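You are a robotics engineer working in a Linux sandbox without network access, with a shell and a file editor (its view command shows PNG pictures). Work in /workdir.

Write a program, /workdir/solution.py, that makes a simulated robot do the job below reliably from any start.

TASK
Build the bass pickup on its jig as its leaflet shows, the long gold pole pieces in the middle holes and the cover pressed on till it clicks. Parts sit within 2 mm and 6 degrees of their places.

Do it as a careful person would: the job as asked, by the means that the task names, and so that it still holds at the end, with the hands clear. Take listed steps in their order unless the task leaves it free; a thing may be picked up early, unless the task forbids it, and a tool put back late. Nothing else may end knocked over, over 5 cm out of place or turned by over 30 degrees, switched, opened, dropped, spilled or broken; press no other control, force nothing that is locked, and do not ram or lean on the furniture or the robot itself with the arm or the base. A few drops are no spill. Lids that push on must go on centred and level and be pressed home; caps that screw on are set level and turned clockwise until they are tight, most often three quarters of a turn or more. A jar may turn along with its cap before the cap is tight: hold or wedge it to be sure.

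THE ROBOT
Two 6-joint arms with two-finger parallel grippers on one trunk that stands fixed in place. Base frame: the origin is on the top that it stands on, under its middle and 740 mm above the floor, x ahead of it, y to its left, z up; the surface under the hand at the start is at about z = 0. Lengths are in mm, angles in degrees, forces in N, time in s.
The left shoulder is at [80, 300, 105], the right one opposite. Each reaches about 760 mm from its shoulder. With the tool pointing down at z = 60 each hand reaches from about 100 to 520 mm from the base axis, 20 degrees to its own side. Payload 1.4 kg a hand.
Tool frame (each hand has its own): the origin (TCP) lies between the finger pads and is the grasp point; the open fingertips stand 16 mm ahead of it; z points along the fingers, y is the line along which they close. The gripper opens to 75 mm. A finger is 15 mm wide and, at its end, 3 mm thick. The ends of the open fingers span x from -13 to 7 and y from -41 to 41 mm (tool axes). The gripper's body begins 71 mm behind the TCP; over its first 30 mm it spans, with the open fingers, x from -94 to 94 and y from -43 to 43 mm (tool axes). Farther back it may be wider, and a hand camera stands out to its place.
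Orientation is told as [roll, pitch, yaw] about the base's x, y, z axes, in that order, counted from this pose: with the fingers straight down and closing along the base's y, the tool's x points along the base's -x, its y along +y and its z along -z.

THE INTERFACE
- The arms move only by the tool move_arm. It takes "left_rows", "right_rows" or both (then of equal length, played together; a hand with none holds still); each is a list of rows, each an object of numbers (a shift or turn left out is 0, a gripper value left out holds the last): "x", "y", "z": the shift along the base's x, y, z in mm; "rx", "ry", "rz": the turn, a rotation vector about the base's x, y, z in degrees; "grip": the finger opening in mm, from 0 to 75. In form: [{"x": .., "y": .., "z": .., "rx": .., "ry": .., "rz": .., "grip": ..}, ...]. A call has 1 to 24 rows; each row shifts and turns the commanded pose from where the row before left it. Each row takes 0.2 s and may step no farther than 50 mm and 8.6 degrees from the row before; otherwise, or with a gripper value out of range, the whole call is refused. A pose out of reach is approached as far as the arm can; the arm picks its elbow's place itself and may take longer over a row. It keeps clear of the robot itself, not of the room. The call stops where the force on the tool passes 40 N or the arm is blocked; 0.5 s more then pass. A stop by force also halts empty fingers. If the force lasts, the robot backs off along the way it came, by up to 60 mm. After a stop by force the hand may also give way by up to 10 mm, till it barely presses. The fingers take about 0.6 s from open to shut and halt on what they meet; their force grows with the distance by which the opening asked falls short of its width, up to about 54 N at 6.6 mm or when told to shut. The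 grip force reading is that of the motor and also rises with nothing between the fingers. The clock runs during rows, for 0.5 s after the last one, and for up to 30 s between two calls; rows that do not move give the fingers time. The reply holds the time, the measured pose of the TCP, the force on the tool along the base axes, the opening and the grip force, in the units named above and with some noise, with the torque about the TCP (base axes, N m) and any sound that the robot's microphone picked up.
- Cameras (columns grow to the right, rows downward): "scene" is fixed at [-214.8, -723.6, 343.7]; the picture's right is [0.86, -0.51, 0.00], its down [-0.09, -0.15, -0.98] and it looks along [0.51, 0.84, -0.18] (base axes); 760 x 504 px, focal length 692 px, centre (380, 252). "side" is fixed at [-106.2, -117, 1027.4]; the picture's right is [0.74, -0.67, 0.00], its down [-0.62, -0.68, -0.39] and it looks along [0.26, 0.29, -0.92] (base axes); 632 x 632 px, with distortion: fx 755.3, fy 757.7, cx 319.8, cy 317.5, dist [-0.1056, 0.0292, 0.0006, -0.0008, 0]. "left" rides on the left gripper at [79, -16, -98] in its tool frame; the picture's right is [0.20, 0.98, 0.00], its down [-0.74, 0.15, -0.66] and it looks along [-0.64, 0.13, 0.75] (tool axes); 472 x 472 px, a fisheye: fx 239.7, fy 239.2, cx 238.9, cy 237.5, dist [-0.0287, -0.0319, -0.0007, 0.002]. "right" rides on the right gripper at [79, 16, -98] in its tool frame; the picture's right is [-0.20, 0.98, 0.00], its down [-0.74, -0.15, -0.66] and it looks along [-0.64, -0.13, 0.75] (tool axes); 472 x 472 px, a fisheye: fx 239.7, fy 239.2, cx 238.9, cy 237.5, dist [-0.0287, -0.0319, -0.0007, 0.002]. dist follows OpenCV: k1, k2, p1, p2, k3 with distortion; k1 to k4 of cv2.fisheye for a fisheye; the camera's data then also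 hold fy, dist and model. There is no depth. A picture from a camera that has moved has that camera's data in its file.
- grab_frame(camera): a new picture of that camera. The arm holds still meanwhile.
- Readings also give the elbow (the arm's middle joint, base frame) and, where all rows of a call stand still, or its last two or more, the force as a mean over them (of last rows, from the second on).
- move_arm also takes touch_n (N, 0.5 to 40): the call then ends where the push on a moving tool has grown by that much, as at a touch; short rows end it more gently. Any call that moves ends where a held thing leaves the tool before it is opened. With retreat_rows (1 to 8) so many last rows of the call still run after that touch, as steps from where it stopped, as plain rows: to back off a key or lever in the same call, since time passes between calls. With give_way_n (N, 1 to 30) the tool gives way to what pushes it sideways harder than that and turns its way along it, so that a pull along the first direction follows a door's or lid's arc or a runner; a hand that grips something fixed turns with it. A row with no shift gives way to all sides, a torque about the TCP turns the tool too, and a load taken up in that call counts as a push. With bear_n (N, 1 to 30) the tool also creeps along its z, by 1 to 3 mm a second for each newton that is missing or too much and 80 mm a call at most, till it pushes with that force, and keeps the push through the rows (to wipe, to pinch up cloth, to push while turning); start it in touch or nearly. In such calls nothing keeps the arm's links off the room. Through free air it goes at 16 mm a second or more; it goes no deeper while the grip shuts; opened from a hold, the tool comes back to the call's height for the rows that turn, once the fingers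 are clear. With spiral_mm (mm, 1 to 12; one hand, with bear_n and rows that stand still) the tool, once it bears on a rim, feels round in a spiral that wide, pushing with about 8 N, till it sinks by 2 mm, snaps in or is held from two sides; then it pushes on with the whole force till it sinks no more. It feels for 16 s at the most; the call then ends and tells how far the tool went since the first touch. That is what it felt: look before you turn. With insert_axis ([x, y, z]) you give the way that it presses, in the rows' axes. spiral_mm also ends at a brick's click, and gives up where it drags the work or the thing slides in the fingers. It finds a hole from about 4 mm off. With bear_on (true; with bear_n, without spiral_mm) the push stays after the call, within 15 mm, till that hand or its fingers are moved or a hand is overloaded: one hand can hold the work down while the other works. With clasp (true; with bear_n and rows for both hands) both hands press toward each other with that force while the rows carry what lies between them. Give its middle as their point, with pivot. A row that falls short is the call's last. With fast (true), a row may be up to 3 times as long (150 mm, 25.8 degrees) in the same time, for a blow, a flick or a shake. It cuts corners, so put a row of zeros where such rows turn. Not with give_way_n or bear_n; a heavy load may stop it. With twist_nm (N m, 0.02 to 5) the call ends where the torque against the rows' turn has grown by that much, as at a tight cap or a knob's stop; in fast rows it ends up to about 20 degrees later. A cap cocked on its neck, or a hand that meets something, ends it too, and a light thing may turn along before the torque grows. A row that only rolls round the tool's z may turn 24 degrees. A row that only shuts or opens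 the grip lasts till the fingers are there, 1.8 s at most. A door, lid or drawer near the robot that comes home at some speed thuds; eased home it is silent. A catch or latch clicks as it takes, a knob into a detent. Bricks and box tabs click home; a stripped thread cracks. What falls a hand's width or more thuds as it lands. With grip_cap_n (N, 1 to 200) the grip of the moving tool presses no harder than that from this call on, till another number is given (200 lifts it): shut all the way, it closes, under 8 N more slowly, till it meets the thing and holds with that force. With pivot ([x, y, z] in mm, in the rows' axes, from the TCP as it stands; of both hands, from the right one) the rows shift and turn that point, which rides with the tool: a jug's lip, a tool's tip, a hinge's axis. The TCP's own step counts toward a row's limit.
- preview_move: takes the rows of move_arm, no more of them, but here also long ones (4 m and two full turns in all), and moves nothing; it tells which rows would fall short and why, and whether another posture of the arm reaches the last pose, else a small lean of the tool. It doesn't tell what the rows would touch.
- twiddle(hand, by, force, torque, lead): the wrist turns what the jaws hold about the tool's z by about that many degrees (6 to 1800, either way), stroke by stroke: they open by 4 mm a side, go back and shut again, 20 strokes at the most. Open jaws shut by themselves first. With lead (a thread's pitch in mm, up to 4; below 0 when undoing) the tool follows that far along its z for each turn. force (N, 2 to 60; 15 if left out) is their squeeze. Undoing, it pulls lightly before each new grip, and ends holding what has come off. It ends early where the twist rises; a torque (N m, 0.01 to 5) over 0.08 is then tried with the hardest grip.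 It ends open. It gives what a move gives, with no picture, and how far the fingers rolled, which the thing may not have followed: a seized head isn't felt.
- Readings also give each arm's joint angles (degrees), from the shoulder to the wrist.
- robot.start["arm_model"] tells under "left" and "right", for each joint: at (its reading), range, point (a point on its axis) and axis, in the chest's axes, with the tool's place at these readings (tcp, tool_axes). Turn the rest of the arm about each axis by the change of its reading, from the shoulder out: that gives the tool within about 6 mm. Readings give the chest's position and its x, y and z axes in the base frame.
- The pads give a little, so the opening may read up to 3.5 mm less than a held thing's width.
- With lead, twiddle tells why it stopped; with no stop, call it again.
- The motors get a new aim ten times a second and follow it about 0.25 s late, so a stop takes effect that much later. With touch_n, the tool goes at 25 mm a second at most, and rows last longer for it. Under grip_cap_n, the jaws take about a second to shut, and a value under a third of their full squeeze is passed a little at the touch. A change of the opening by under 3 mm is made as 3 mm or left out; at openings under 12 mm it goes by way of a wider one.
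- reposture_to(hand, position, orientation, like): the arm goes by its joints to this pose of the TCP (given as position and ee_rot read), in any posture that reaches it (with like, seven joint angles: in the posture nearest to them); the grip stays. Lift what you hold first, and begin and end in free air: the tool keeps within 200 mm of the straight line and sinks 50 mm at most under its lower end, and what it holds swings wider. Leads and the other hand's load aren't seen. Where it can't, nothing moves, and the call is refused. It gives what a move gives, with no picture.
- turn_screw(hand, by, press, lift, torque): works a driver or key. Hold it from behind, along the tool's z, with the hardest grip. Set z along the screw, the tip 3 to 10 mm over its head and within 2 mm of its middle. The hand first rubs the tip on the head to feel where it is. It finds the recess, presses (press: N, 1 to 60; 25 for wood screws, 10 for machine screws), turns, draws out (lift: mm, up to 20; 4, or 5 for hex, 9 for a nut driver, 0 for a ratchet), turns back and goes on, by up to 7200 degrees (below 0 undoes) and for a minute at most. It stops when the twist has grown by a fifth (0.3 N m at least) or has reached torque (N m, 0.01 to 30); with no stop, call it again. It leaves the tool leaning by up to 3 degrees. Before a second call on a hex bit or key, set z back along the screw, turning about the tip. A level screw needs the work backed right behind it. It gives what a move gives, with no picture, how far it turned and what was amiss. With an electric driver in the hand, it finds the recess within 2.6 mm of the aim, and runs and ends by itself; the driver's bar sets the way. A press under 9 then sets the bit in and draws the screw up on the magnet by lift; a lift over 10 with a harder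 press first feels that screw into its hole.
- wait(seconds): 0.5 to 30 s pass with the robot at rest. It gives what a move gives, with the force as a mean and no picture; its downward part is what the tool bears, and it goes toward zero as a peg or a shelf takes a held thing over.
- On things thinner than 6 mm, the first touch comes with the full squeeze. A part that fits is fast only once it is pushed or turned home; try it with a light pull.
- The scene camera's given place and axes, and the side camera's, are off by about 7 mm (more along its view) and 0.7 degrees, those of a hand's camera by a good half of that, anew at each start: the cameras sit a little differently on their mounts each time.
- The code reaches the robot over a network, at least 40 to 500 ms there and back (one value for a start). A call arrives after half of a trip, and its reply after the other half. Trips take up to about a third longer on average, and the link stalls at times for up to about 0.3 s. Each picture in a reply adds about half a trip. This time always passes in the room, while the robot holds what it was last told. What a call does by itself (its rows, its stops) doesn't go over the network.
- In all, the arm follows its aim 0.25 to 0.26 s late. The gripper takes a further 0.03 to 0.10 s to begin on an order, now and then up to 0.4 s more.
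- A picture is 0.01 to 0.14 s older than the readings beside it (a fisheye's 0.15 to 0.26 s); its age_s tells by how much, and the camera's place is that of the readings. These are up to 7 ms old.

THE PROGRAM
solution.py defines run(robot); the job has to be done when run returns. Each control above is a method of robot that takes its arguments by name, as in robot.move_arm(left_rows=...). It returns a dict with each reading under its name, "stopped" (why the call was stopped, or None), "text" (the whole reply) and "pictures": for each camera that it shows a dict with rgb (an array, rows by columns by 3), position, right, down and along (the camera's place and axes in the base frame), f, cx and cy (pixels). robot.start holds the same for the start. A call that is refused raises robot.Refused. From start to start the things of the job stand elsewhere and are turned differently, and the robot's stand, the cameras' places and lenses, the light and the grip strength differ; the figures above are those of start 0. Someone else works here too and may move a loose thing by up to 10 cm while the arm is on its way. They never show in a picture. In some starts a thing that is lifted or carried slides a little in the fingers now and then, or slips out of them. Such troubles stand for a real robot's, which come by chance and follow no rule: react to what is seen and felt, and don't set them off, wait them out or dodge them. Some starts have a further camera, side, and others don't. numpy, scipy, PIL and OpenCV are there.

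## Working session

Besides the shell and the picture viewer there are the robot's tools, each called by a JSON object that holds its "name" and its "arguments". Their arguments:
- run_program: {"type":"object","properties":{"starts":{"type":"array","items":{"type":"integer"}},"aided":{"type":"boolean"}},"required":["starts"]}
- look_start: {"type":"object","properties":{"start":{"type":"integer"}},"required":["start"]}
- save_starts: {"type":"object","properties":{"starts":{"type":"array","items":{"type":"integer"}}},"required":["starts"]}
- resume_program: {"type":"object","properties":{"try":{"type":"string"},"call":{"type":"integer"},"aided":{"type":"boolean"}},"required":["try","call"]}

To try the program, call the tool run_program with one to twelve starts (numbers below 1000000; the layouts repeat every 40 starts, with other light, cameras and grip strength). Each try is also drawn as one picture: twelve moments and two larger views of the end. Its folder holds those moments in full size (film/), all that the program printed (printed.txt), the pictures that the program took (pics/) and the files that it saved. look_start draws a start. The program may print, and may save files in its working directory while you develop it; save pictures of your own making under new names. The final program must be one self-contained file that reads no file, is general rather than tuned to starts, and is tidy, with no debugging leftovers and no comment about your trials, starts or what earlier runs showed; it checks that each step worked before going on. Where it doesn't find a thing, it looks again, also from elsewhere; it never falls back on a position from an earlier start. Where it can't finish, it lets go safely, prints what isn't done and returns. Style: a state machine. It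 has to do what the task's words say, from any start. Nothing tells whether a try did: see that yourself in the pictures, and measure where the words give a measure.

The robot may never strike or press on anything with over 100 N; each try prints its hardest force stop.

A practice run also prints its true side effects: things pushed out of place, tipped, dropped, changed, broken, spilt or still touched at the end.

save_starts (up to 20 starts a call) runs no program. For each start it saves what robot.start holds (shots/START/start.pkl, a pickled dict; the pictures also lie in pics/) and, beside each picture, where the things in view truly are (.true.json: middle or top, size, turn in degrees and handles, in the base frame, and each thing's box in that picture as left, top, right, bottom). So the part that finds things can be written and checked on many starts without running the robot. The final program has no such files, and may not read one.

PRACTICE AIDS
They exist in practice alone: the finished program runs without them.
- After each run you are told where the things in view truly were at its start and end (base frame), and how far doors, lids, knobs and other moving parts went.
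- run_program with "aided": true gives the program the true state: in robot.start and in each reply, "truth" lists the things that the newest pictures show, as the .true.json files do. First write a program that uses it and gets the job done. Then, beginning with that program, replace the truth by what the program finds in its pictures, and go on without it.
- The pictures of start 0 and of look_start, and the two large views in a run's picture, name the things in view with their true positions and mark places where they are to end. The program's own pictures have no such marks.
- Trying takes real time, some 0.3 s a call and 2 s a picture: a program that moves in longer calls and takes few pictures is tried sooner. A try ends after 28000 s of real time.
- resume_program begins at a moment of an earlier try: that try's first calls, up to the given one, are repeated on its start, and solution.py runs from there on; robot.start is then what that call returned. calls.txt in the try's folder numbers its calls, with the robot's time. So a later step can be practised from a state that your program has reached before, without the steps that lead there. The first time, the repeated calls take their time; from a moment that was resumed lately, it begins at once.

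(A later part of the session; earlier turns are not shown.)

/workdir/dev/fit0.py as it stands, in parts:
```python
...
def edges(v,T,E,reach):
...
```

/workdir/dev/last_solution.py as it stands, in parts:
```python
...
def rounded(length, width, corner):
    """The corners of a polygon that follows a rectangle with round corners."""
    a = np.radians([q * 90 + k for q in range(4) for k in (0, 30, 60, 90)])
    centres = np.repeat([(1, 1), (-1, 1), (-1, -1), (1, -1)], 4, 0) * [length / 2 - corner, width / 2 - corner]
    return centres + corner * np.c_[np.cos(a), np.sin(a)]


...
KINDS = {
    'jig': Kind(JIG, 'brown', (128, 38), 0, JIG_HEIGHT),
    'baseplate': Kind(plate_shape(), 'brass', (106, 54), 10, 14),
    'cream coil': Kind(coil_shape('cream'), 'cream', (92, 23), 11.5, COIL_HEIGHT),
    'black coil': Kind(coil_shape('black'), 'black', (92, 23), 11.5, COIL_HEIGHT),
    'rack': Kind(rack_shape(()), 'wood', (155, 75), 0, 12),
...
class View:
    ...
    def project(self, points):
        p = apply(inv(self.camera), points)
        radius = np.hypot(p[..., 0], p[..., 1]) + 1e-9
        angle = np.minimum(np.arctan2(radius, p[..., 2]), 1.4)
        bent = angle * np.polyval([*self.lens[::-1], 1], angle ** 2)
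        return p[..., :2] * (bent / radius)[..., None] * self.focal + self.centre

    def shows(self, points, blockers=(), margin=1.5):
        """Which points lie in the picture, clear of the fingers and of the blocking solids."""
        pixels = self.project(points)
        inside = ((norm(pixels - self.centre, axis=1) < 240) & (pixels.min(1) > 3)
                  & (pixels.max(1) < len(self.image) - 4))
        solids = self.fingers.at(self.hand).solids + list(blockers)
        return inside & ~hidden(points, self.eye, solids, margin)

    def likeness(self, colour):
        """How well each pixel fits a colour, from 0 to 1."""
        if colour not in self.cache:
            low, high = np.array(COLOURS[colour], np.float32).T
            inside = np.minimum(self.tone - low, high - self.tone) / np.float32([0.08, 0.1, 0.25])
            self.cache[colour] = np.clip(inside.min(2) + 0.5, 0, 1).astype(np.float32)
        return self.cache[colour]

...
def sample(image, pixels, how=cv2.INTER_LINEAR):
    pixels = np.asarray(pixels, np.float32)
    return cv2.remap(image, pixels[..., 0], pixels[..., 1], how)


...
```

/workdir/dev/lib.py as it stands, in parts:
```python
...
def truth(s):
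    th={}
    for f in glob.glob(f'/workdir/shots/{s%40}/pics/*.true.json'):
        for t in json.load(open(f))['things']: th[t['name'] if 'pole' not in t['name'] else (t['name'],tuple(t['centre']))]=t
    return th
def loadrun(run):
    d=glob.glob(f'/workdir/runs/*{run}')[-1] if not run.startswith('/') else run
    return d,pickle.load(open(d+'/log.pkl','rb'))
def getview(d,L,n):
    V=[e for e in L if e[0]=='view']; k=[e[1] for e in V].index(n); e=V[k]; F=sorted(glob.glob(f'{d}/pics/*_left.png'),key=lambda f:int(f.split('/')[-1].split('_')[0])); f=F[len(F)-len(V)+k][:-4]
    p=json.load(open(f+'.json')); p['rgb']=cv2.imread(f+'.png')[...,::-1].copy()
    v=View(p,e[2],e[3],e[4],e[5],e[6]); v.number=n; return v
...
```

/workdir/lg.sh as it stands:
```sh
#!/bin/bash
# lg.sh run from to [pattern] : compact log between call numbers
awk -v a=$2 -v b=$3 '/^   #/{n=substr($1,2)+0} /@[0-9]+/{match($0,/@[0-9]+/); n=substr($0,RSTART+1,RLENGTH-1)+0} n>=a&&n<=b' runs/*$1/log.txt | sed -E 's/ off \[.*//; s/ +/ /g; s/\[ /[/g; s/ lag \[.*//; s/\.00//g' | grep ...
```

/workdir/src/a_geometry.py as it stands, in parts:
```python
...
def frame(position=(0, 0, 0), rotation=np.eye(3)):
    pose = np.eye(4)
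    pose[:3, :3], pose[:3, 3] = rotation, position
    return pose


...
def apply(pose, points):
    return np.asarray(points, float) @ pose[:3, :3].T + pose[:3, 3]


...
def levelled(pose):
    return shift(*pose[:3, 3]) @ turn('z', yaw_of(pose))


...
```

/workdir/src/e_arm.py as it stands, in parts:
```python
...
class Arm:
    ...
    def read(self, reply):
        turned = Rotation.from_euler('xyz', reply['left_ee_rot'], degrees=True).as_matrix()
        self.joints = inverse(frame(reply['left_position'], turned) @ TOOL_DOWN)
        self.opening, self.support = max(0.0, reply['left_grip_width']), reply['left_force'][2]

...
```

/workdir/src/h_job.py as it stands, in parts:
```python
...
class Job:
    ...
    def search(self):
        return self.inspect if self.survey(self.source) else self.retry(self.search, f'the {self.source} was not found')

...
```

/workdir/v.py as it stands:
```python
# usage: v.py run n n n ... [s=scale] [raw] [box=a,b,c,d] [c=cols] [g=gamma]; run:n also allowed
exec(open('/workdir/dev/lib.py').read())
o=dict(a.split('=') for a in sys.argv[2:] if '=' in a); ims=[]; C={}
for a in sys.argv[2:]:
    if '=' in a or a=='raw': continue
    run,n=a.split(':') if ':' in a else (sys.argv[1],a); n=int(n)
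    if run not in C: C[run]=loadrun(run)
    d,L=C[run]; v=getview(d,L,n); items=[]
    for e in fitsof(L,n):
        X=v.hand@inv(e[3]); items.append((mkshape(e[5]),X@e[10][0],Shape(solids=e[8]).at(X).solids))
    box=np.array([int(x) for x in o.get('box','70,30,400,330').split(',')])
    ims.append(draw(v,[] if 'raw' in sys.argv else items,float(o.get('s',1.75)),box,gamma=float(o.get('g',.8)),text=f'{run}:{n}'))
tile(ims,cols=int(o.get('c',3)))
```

View /workdir/pics/a.png

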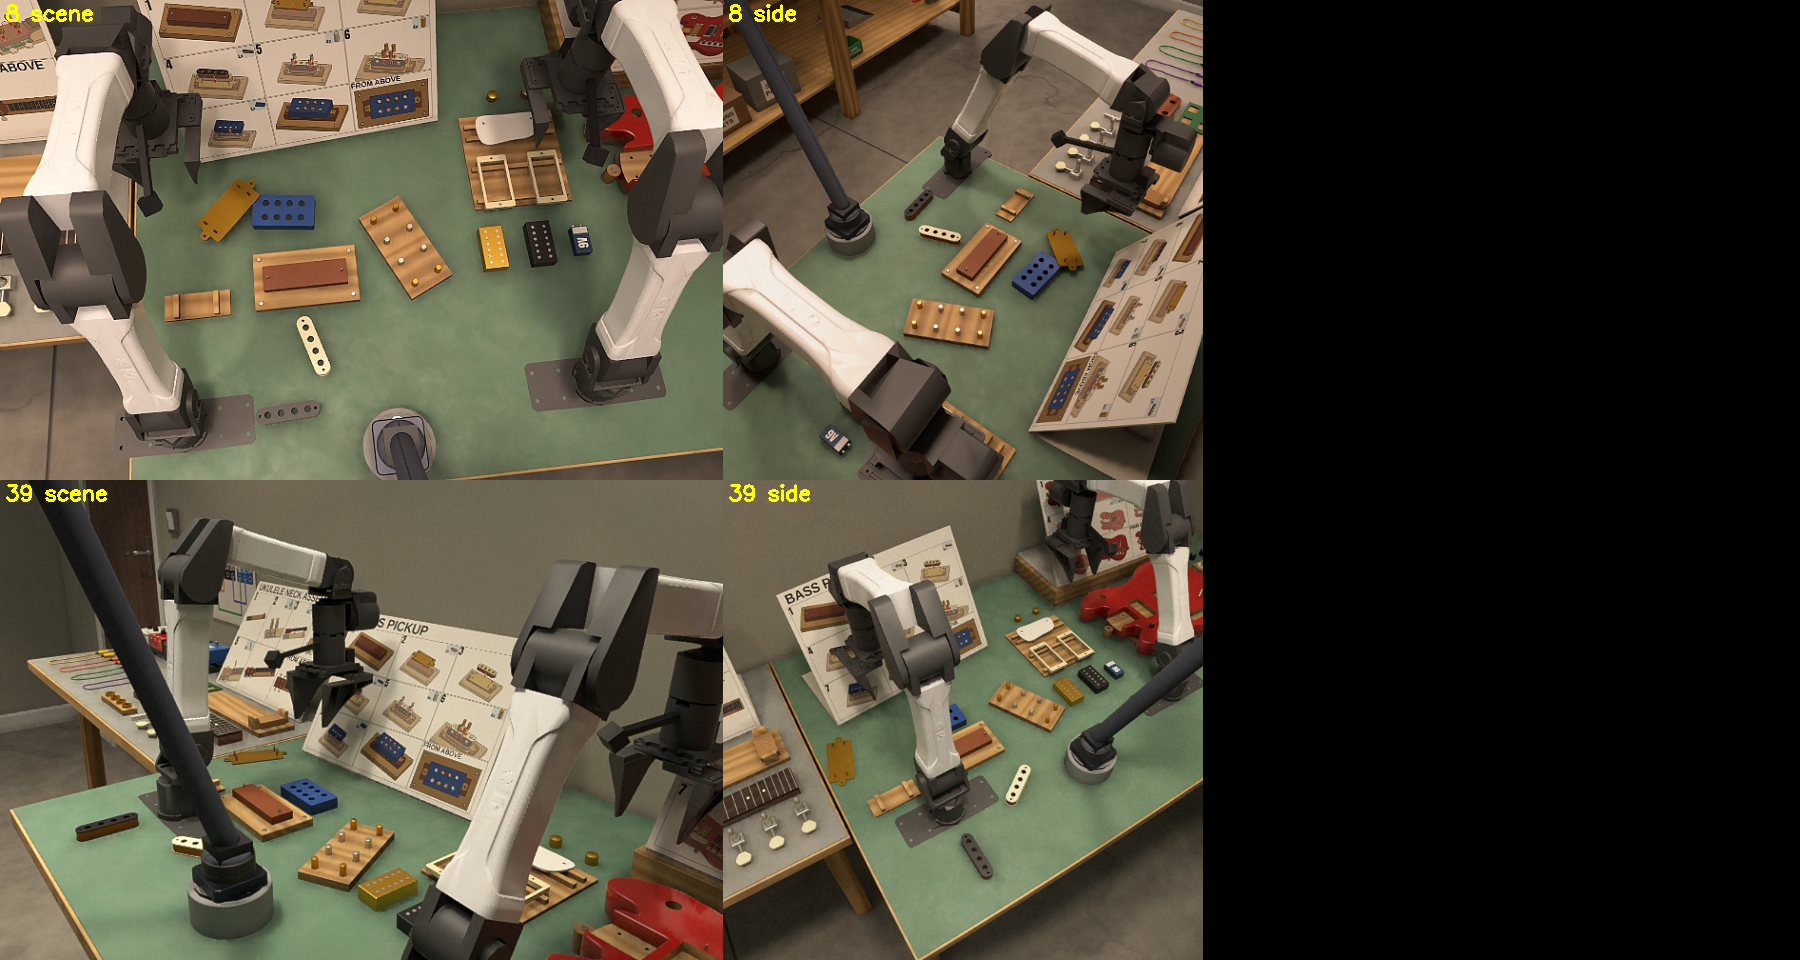

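```bash
cd /workdir && cat > dev/t28.py <<'EOF'
exec(open('/workdir/dev/lib.py').read())
for d in sorted(glob.glob('/workdir/runs/01[356]_*')):
    d,L=loadrun(d); out=[]
    for e in L:
        if e[0]=='fit' and e[2]=='sight_held' and len(e[5]['posts'])==4:
            H=inv(e[3])@e[10][0]; edges=apply(H,[(0,27,2.7),(0,-27,2.7)])
            out.append((16-edges[:,2]).round(1).tolist())
    print(d[-11:],out[:1],out[-1:])
EOF
python dev/t28.py; python v.py 015_start1 17 20 23 raw box=90,60,400,340 s=1.9
```

```text
/013_start1 [[2.5, 2.0]] [[2.5, 2.0]]
013_start13 [[2.2, 2.2]] [[2.2, 2.2]]
/015_start1 [[2.6, 1.6]] [[2.6, 1.6]]
/015_start2 [[5.9, 6.3]] [[5.8, 6.4]]
/015_start3 [[6.0, 5.7]] [[6.4, 6.0]]
/015_start4 [[7.2, 6.2]] [[8.0, 6.3]]
/015_start5 [[2.5, 2.9]] [[2.7, 3.0]]
/015_start6 [[1.1, 1.0]] [[1.4, 1.1]]
016_start10 [[6.0, 7.0]] [[5.6, 7.0]]
016_start11 [[1.9, 1.8]] [[2.1, 1.8]]
016_start12 [[4.9, 5.1]] [[2.5, 2.5]]
016_start14 [] []
/016_start2 [[5.8, 5.8]] [[5.7, 6.0]]
/016_start3 [[4.7, 4.6]] [[5.0, 4.8]]
/016_start4 [[7.3, 5.7]] [[7.8, 6.0]]
/016_start5 [[2.7, 2.7]] [[2.6, 2.7]]
/016_start6 [] []
/016_start7 [[6.0, 6.1]] [[6.0, 6.2]]
/016_start8 [[5.3, 5.5]] [[5.7, 5.7]]
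/016_start9 [[5.0, 4.7]] [[4.9, 4.8]]
```

View /workdir/pics/a.png

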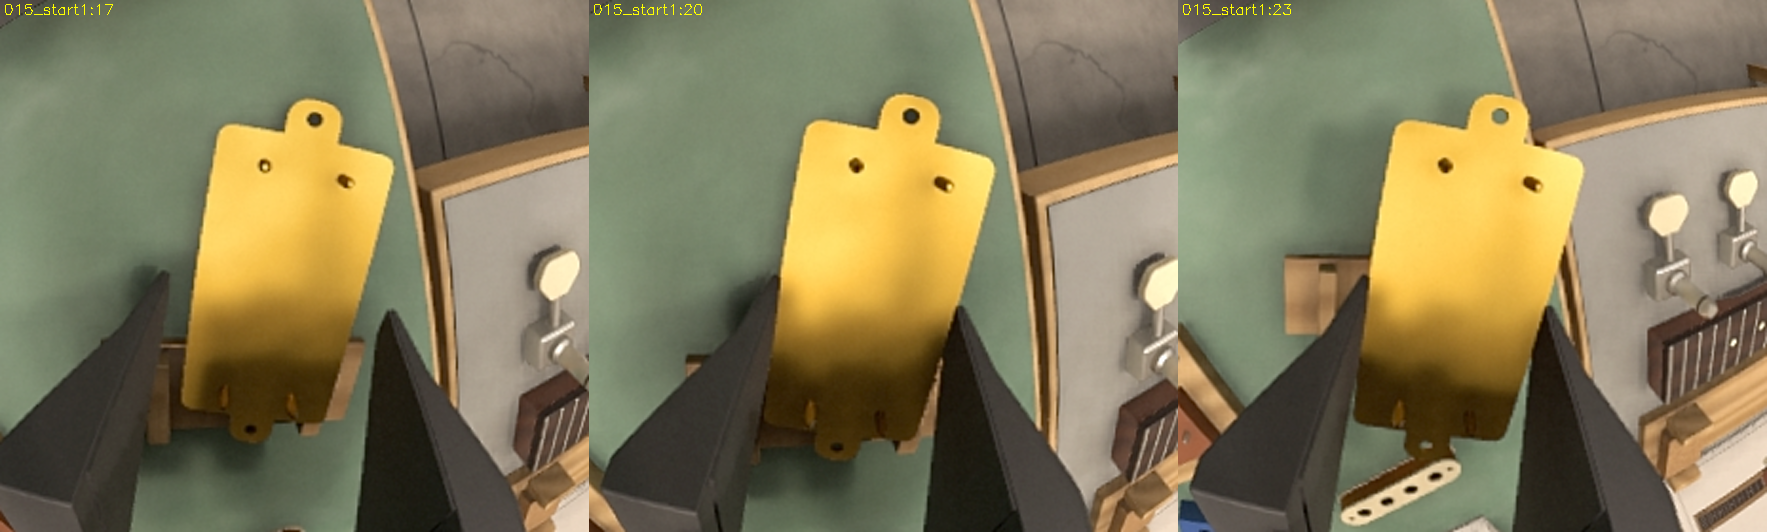

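```bash
cd /workdir && cat > dev/slides.py <<'EOF'
import re,glob,sys,numpy as np
for d in sorted(glob.glob(f'/workdir/runs/{sys.argv[1]}*')):
    st=''; out=[]
    for l in open(d+'/log.txt'):
        if l.startswith('STATE'): st=' '.join(l.split()[1:3])
        m=re.search(r'fit@(\d+) sight_held d \[(.*?)\] sup ([\d.]+)',l)
        if m and 'align' in st:
            v=np.array(m[2].split(),float)
            if (np.abs(v)>(1.2,1,1.2,1.5,2,1.5)).any(): out.append(f'{st}@{m[1]} {v.round(1).tolist()} {m[3]}')
    print(d[-11:],*out[:5],sep=' | ')
EOF
python dev/slides.py 016; ./lg.sh 016_start12 17 36 "#|held|error"
```

```text
016_start10
016_start11
016_start12 | align 0@25 [0.6, -0.0, -2.2, 0.2, 1.4, -0.2] 0.79
016_start14
/016_start2
/016_start3
/016_start4
/016_start5
/016_start6
/016_start7
/016_start8
/016_start9
 >approach error [0.92 0.07 0.64 -0.01 0.04 -0.19]
 #18 t52 move n7 [380.6, 274.6, 29.9] F [0.0, 1.7, 2.1] g 67.1 0.1 
 #19 t54 move n2 [380.6, 274.8, 29.8] F [0.7, 0.3, 5.6] g 53.0 59.0 
 #21 t56 move n7 [374.3, 275.7, 40.9] F [0.6, 0.6, -6.3] g 53.0 58.5 
 #22 t58 move n6 [370.3, 276.4, 93.8] F [0.6, 1.6, -5.1] g 53.0 58.7 
 fit@23 sight_held d [0.02 0.01 0.03 -0.03 -0.06 0] sup 0.91 col 0.96 seen 0.88
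 #24 t64 move n22 [255.4, 97.7, 55.3] F [0.4, 1.3, 2.1] g 52.8 57.0 
 fit@25 sight_held d [0.55 -0.04 -2.23 0.23 1.39 -0.20] sup 0.79 col 0.49 seen 0.88
 >align error [0.07 0.66 2.29 0.06 0.72 0.71 1.20]
 #26 t67 move n12 [256.5, 97.2, 55.0] F [0.9, 0.8, 2.4] g 52.8 56.7 
 fit@27 sight_held d [-0.07 0 -0.29 0.08 0.20 -0.05] sup 0.80 col 0.49 seen 0.88
 >align error [-0.43 -0.60 0.49 -0.43 -0.88 0.68 0.18]
 #28 t71 move n12 [254.5, 97.8, 52.5] F [-1.0, 2.6, 2.0] g 52.8 57.5 
 fit@29 sight_held d [0.01 -0.03 -0.02 -0.13 -0.08 -0] sup 0.76 col 0.49 seen 0.88
 >align error [0.25 0.89 -1.93 0.25 1.29 -1.87 0.03]
 #30 t75 move n12 [255.5, 98.6, 54.6] F [0.4, 1.3, 1.8] g 52.8 57.0 
 fit@31 sight_held d [-0.01 -0.02 -0.07 0.06 0.10 -0.03] sup 0.80 col 0.48 seen 0.88
 >align error [0.91 0.48 0.23 0.91 0.01 -0.13 0.38]
 #32 t79 move n12 [256.1, 97.6, 55.1] F [1.3, -0.2, 2.1] g 52.8 57.5 
 fit@33 sight_held d [-0.03 0.05 0 -0.07 0.01 0] sup 0.80 col 0.48 seen 0.88
 >align error [0.04 -0.70 0.07 0.04 -0.47 0.25 0.15]
 #34 t81 move n7 [255.6, 97.5, 45.3] F [2.2, -0.4, 4.4] g 52.8 57.8 
 fit@35 sight_held d [-0.06 -0.07 0.10 -0 -0.06 0.07] sup 0.70 col 0.48 seen 0.88
 >insert error [0.43 -0.01 0.59 0.43 0.04 0.67]
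 #36 t84 move n2 [255.8, 98.0, 45.7] F [-0.8, 0.2, 1.1] g 62.9 0.0 
```

```bash
cd /workdir && cat > dev/moved.py <<'EOF'
import re,glob,sys,numpy as np
for d in sorted(glob.glob(f'/workdir/runs/{sys.argv[1]}*')):
    last={}; out=[]
    for l in open(d+'/log.txt'):
        m=re.search(r'detect@(\d+) (.*?) \[(.*?)\] sup ([\d.]+)',l)
        if m:
            v=np.array(m[3].split(),float)
            if m[2] in last and np.hypot(*(v-last[m[2]])[:2])>22: out.append(f'{m[2]}@{m[1]} {last[m[2]][:2].round().tolist()}>{v[:2].round().tolist()} {m[4]}')
            last[m[2]]=v
    print(d[-11:],*out[:6],sep=' | ')
EOF
python dev/moved.py 01[56]; grep -n -B12 -A6 "RETRY" runs/016_start11/log.txt | grep -E "cream|STATE|#" | cut -c1-150
```

```text
/015_start1 | black coil@7 [343.0, 580.0]>[120.0, 21.0] 0.99 | rack@7 [504.0, 475.0]>[362.0, -46.0] 0.97 | baseplate@9 [218.0, 319.0]>[274.0, -164.0] 0.72 | baseplate@11 [274.0, -164.0]>[222.0, 321.0] 1.00
/015_start2 | jig@5 [271.0, 410.0]>[238.0, 417.0] 0.97 | baseplate@7 [248.0, 96.0]>[33.0, 489.0] 0.95 | rack@11 [234.0, 245.0]>[-309.0, 462.0] 0.74 | rack@61 [-309.0, 462.0]>[235.0, 244.0] 0.95
/015_start3 | black coil@5 [385.0, 527.0]>[134.0, 143.0] 0.98 | rack@9 [462.0, 481.0]>[362.0, -62.0] 0.97 | black coil@38 [138.0, 139.0]>[391.0, 486.0] 0.66 | rack@38 [368.0, -62.0]>[483.0, 524.0] 0.78 | black coil@65 [391.0, 486.0]>[137.0, 138.0] 0.93 | rack@91 [483.0, 524.0]>[369.0, -66.0] 0.90
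/015_start4 | black coil@7 [386.0, 620.0]>[148.0, 223.0] 1.00 | rack@7 [461.0, 487.0]>[318.0, -71.0] 0.97 | rack@36 [318.0, -70.0]>[457.0, 496.0] 0.69 | rack@89 [457.0, 496.0]>[321.0, -76.0] 0.97
/015_start5 | black coil@5 [407.0, 557.0]>[108.0, 158.0] 0.93 | rack@7 [472.0, 506.0]>[260.0, -76.0] 0.99 | black coil@14 [115.0, 147.0]>[651.0, 15.0] 0.71 | rack@14 [258.0, -76.0]>[387.0, -246.0] 0.66 | rack@40 [387.0, -246.0]>[481.0, 509.0] 0.84 | black coil@65 [651.0, 15.0]>[113.0, 146.0] 0.91
/015_start6 | rack@7 [465.0, 507.0]>[324.0, -36.0] 1.00 | rack@78 [324.0, -31.0]>[473.0, 507.0] 0.82 | rack@104 [473.0, 507.0]>[324.0, -36.0] 0.98
016_start10 | rack@5 [468.0, 507.0]>[167.0, -76.0] 0.96 | rack@13 [180.0, -80.0]>[385.0, -233.0] 0.72 | rack@44 [385.0, -233.0]>[511.0, 468.0] 0.84 | rack@71 [511.0, 468.0]>[477.0, 511.0] 0.83 | rack@97 [477.0, 511.0]>[181.0, -82.0] 0.92
016_start11 | black coil@5 [390.0, 603.0]>[139.0, 157.0] 0.95 | rack@5 [455.0, 559.0]>[359.0, 19.0] 0.97 | baseplate@9 [378.0, 365.0]>[287.0, -117.0] 0.79 | baseplate@13 [287.0, -117.0]>[379.0, 366.0] 0.95 | rack@13 [362.0, 15.0]>[476.0, 633.0] 0.77 | cream coil@47 [595.0, 21.0]>[416.0, 349.0] 1.00
016_start12 | rack@5 [490.0, 517.0]>[254.0, -55.0] 0.97 | black coil@7 [401.0, 560.0]>[78.0, 153.0] 0.95 | rack@13 [262.0, -57.0]>[449.0, 511.0] 0.77 | rack@41 [449.0, 511.0]>[261.0, -55.0] 0.97 | rack@43 [261.0, -55.0]>[468.0, 517.0] 0.75 | rack@88 [468.0, 517.0]>[263.0, -57.0] 1.00
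016_start14 | rack@5 [473.0, 488.0]>[297.0, -42.0] 0.97
/016_start2 | jig@5 [271.0, 410.0]>[238.0, 417.0] 0.99
/016_start3 | black coil@5 [384.0, 526.0]>[134.0, 143.0] 0.98 | rack@9 [463.0, 505.0]>[372.0, -63.0] 0.90 | black coil@44 [138.0, 139.0]>[388.0, 479.0] 0.67 | rack@44 [366.0, -60.0]>[481.0, 522.0] 0.78 | black coil@71 [388.0, 479.0]>[137.0, 138.0] 0.94 | rack@95 [481.0, 522.0]>[370.0, -66.0] 0.89
/016_start4 | baseplate@7 [342.0, 51.0]>[261.0, -155.0] 0.96 | black coil@7 [387.0, 623.0]>[148.0, 223.0] 1.00 | rack@7 [461.0, 487.0]>[319.0, -71.0] 0.97 | baseplate@9 [261.0, -155.0]>[341.0, 56.0] 0.85 | black coil@37 [146.0, 222.0]>[376.0, 476.0] 0.64 | rack@37 [318.0, -70.0]>[470.0, 518.0] 0.81
/016_start5 | black coil@5 [408.0, 558.0]>[108.0, 158.0] 0.93 | rack@7 [472.0, 506.0]>[261.0, -75.0] 0.97 | black coil@14 [115.0, 146.0]>[650.0, 15.0] 0.67 | rack@14 [258.0, -76.0]>[387.0, -247.0] 0.71 | rack@42 [387.0, -247.0]>[480.0, 509.0] 0.80 | black coil@69 [650.0, 15.0]>[113.0, 145.0] 0.92
/016_start6 | rack@7 [486.0, 513.0]>[324.0, -36.0] 0.99
/016_start7 | cream coil@7 [361.0, 415.0]>[380.0, 11.0] 0.71 | cream coil@9 [380.0, 11.0]>[361.0, 414.0] 1.00 | rack@59 [256.0, 168.0]>[453.0, 703.0] 0.80 | rack@86 [453.0, 703.0]>[253.0, 167.0] 0.99
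/016_start8 | black coil@5 [359.0, 578.0]>[343.0, 487.0] 0.68 | black coil@7 [343.0, 487.0]>[71.0, 149.0] 0.98 | rack@7 [497.0, 476.0]>[304.0, -46.0] 0.95 | rack@13 [304.0, -47.0]>[479.0, 523.0] 0.78 | rack@41 [479.0, 523.0]>[303.0, -45.0] 0.97
/016_start9 | cream coil@5 [371.0, 318.0]>[348.0, 328.0] 1.00 | rack@5 [445.0, 510.0]>[196.0, -52.0] 0.96 | cover@5 [386.0, 132.0]>[359.0, 143.0] 0.95 | black coil@7 [360.0, 604.0]>[139.0, 162.0] 0.71 | rack@44 [189.0, -48.0]>[452.0, 536.0] 0.82 | rack@71 [452.0, 536.0]>[193.0, -45.0] 0.87
100-STATE search 1 off [-0.00 -0.24  0.13 -1.09 -1.10 -0.02]
101-STATE inspect 1 off [-0.00 -0.24  0.13 -1.09 -1.10 -0.02]
102-   #40 t95 move n24  [593.4, 23.7, 129.0] F [3.4, -1.0, 6.1] g 74.9 0.0  
103-   #41 t98 move n11  [594.3, 21.4, 125.9] F [-15.3, 7.8, 6.0] g 74.9 0.1  
105-   #43 t104 move n24  [599.7, 11.5, 114.6] F [1.1, 0.7, 7.6] g 74.9 0.0  
106-   #44 t106 move n8  [598.3, 8.1, 113.1] F [-14.2, 7.3, 7.0] g 74.5 0.1  
108:RETRY 1 the cream coil was not where it had been seen
109-STATE search 1 off [-0.00 -0.24  0.13 -1.09 -1.10 -0.02]
110-   #46 t112 move n23  [248.7, 245.6, 143.5] F [0.6, 2.4, 4.0] g 74.9 0.0  
112-     detect@47 cream coil [416.06 348.64  -1.10   0.40   0.59  85.07] sup 1.00 col 1.00 seen 0.68 d354
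```

```bash
cd /workdir && cat > dev/t29.py <<'EOF'
exec(open('/workdir/dev/lib.py').read())
import re
NAME={'baseplate':'brass baseplate','black coil':'black coil','cream coil':'cream coil','cover':'blue pickup cover'}
T=[];F=[]
for d in sorted(glob.glob('/workdir/runs/016_*')):
    s=int(d.split('start')[1]); t=truth(s); d,L=loadrun(d); V={}
    for m in re.finditer(r'detect@(\d+) (.*?) \[(.*?)\] sup ([\d.]+) col ([\d.]+) seen ([\d.]+) d(\d+)',open(d+'/log.txt').read()):
        n=int(m[1]); name=m[2]
        if n>130: continue
        if n not in V: V[n]=getview(d,L,n)
        v=V[n]; p=np.array(m[3].split(),float); pose=frame(p[:3],Rotation.from_euler('xyz',p[3:],degrees=True).as_matrix())
        if name=='jig': good=abs(p[0]-260)<45
        elif name=='rack': good=norm(np.mean([x['centre'][:2] for k,x in t.items() if isinstance(k,tuple) and 'piece' in k[0] and 'holder' not in k[0]],0)-p[:2])<55
        else: good=norm(t[NAME[name]]['centre'][:2]-p[:2])<55
        l,w=KINDS[name].size; ring=apply(levelled(pose),np.c_[rounded(l+70,w+70,w/2+35),np.zeros(16)])
        ring=ring[v.shows(ring)]; share=sample(v.likeness('table'),v.project(ring)[None]).mean() if len(ring) else 0
        (T if good else F).append((round(float(share),2),s,n,name,p[:3].round().tolist(),float(m[4]),float(m[5]),int(norm(p[:2]-(60,300)))))
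T.sort();F.sort(); print(len(T),len(F)); [print(x) for x in T[:8]]; print(); [print(x) for x in F if x[0]>.12]
print(sorted(x[-1] for x in T)[-5:],np.percentile([x[5] for x in T],[0,1,5,10,50]))
EOF
python dev/t29.py
```

```text
363 40
(0.3, 14, 9, 'baseplate', [203.0, 185.0, 9.0], 1.0, 0.94, 183)
(0.33, 4, 5, 'baseplate', [342.0, 51.0, 13.0], 0.8, 0.97, 376)
(0.33, 4, 11, 'baseplate', [341.0, 55.0, 18.0], 0.97, 1.0, 373)
(0.38, 9, 5, 'cover', [359.0, 143.0, 1.0], 0.95, 1.0, 337)
(0.41, 8, 100, 'cover', [382.0, 142.0, -1.0], 0.94, 1.0, 358)
(0.42, 4, 59, 'cover', [368.0, 104.0, -2.0], 0.91, 1.0, 364)
(0.42, 8, 41, 'cover', [379.0, 141.0, -1.0], 0.99, 1.0, 356)
(0.42, 8, 84, 'cover', [378.0, 143.0, -0.0], 0.94, 1.0, 354)

(0.43, 7, 7, 'cream coil', [380.0, 11.0, 3.0], 0.71, 0.83, 431)
(0.56, 4, 7, 'baseplate', [261.0, -155.0, 25.0], 0.96, 1.0, 497)
(0.56, 5, 14, 'rack', [387.0, -247.0, -1.0], 0.71, 0.94, 637)
(0.56, 10, 13, 'rack', [385.0, -233.0, -1.0], 0.72, 0.84, 624)
(1.0, 11, 9, 'baseplate', [287.0, -117.0, 20.0], 0.79, 0.65, 475)
[455, 472, 477, 478, 479] [ 0.71  0.80  0.87  0.91  0.98]
```

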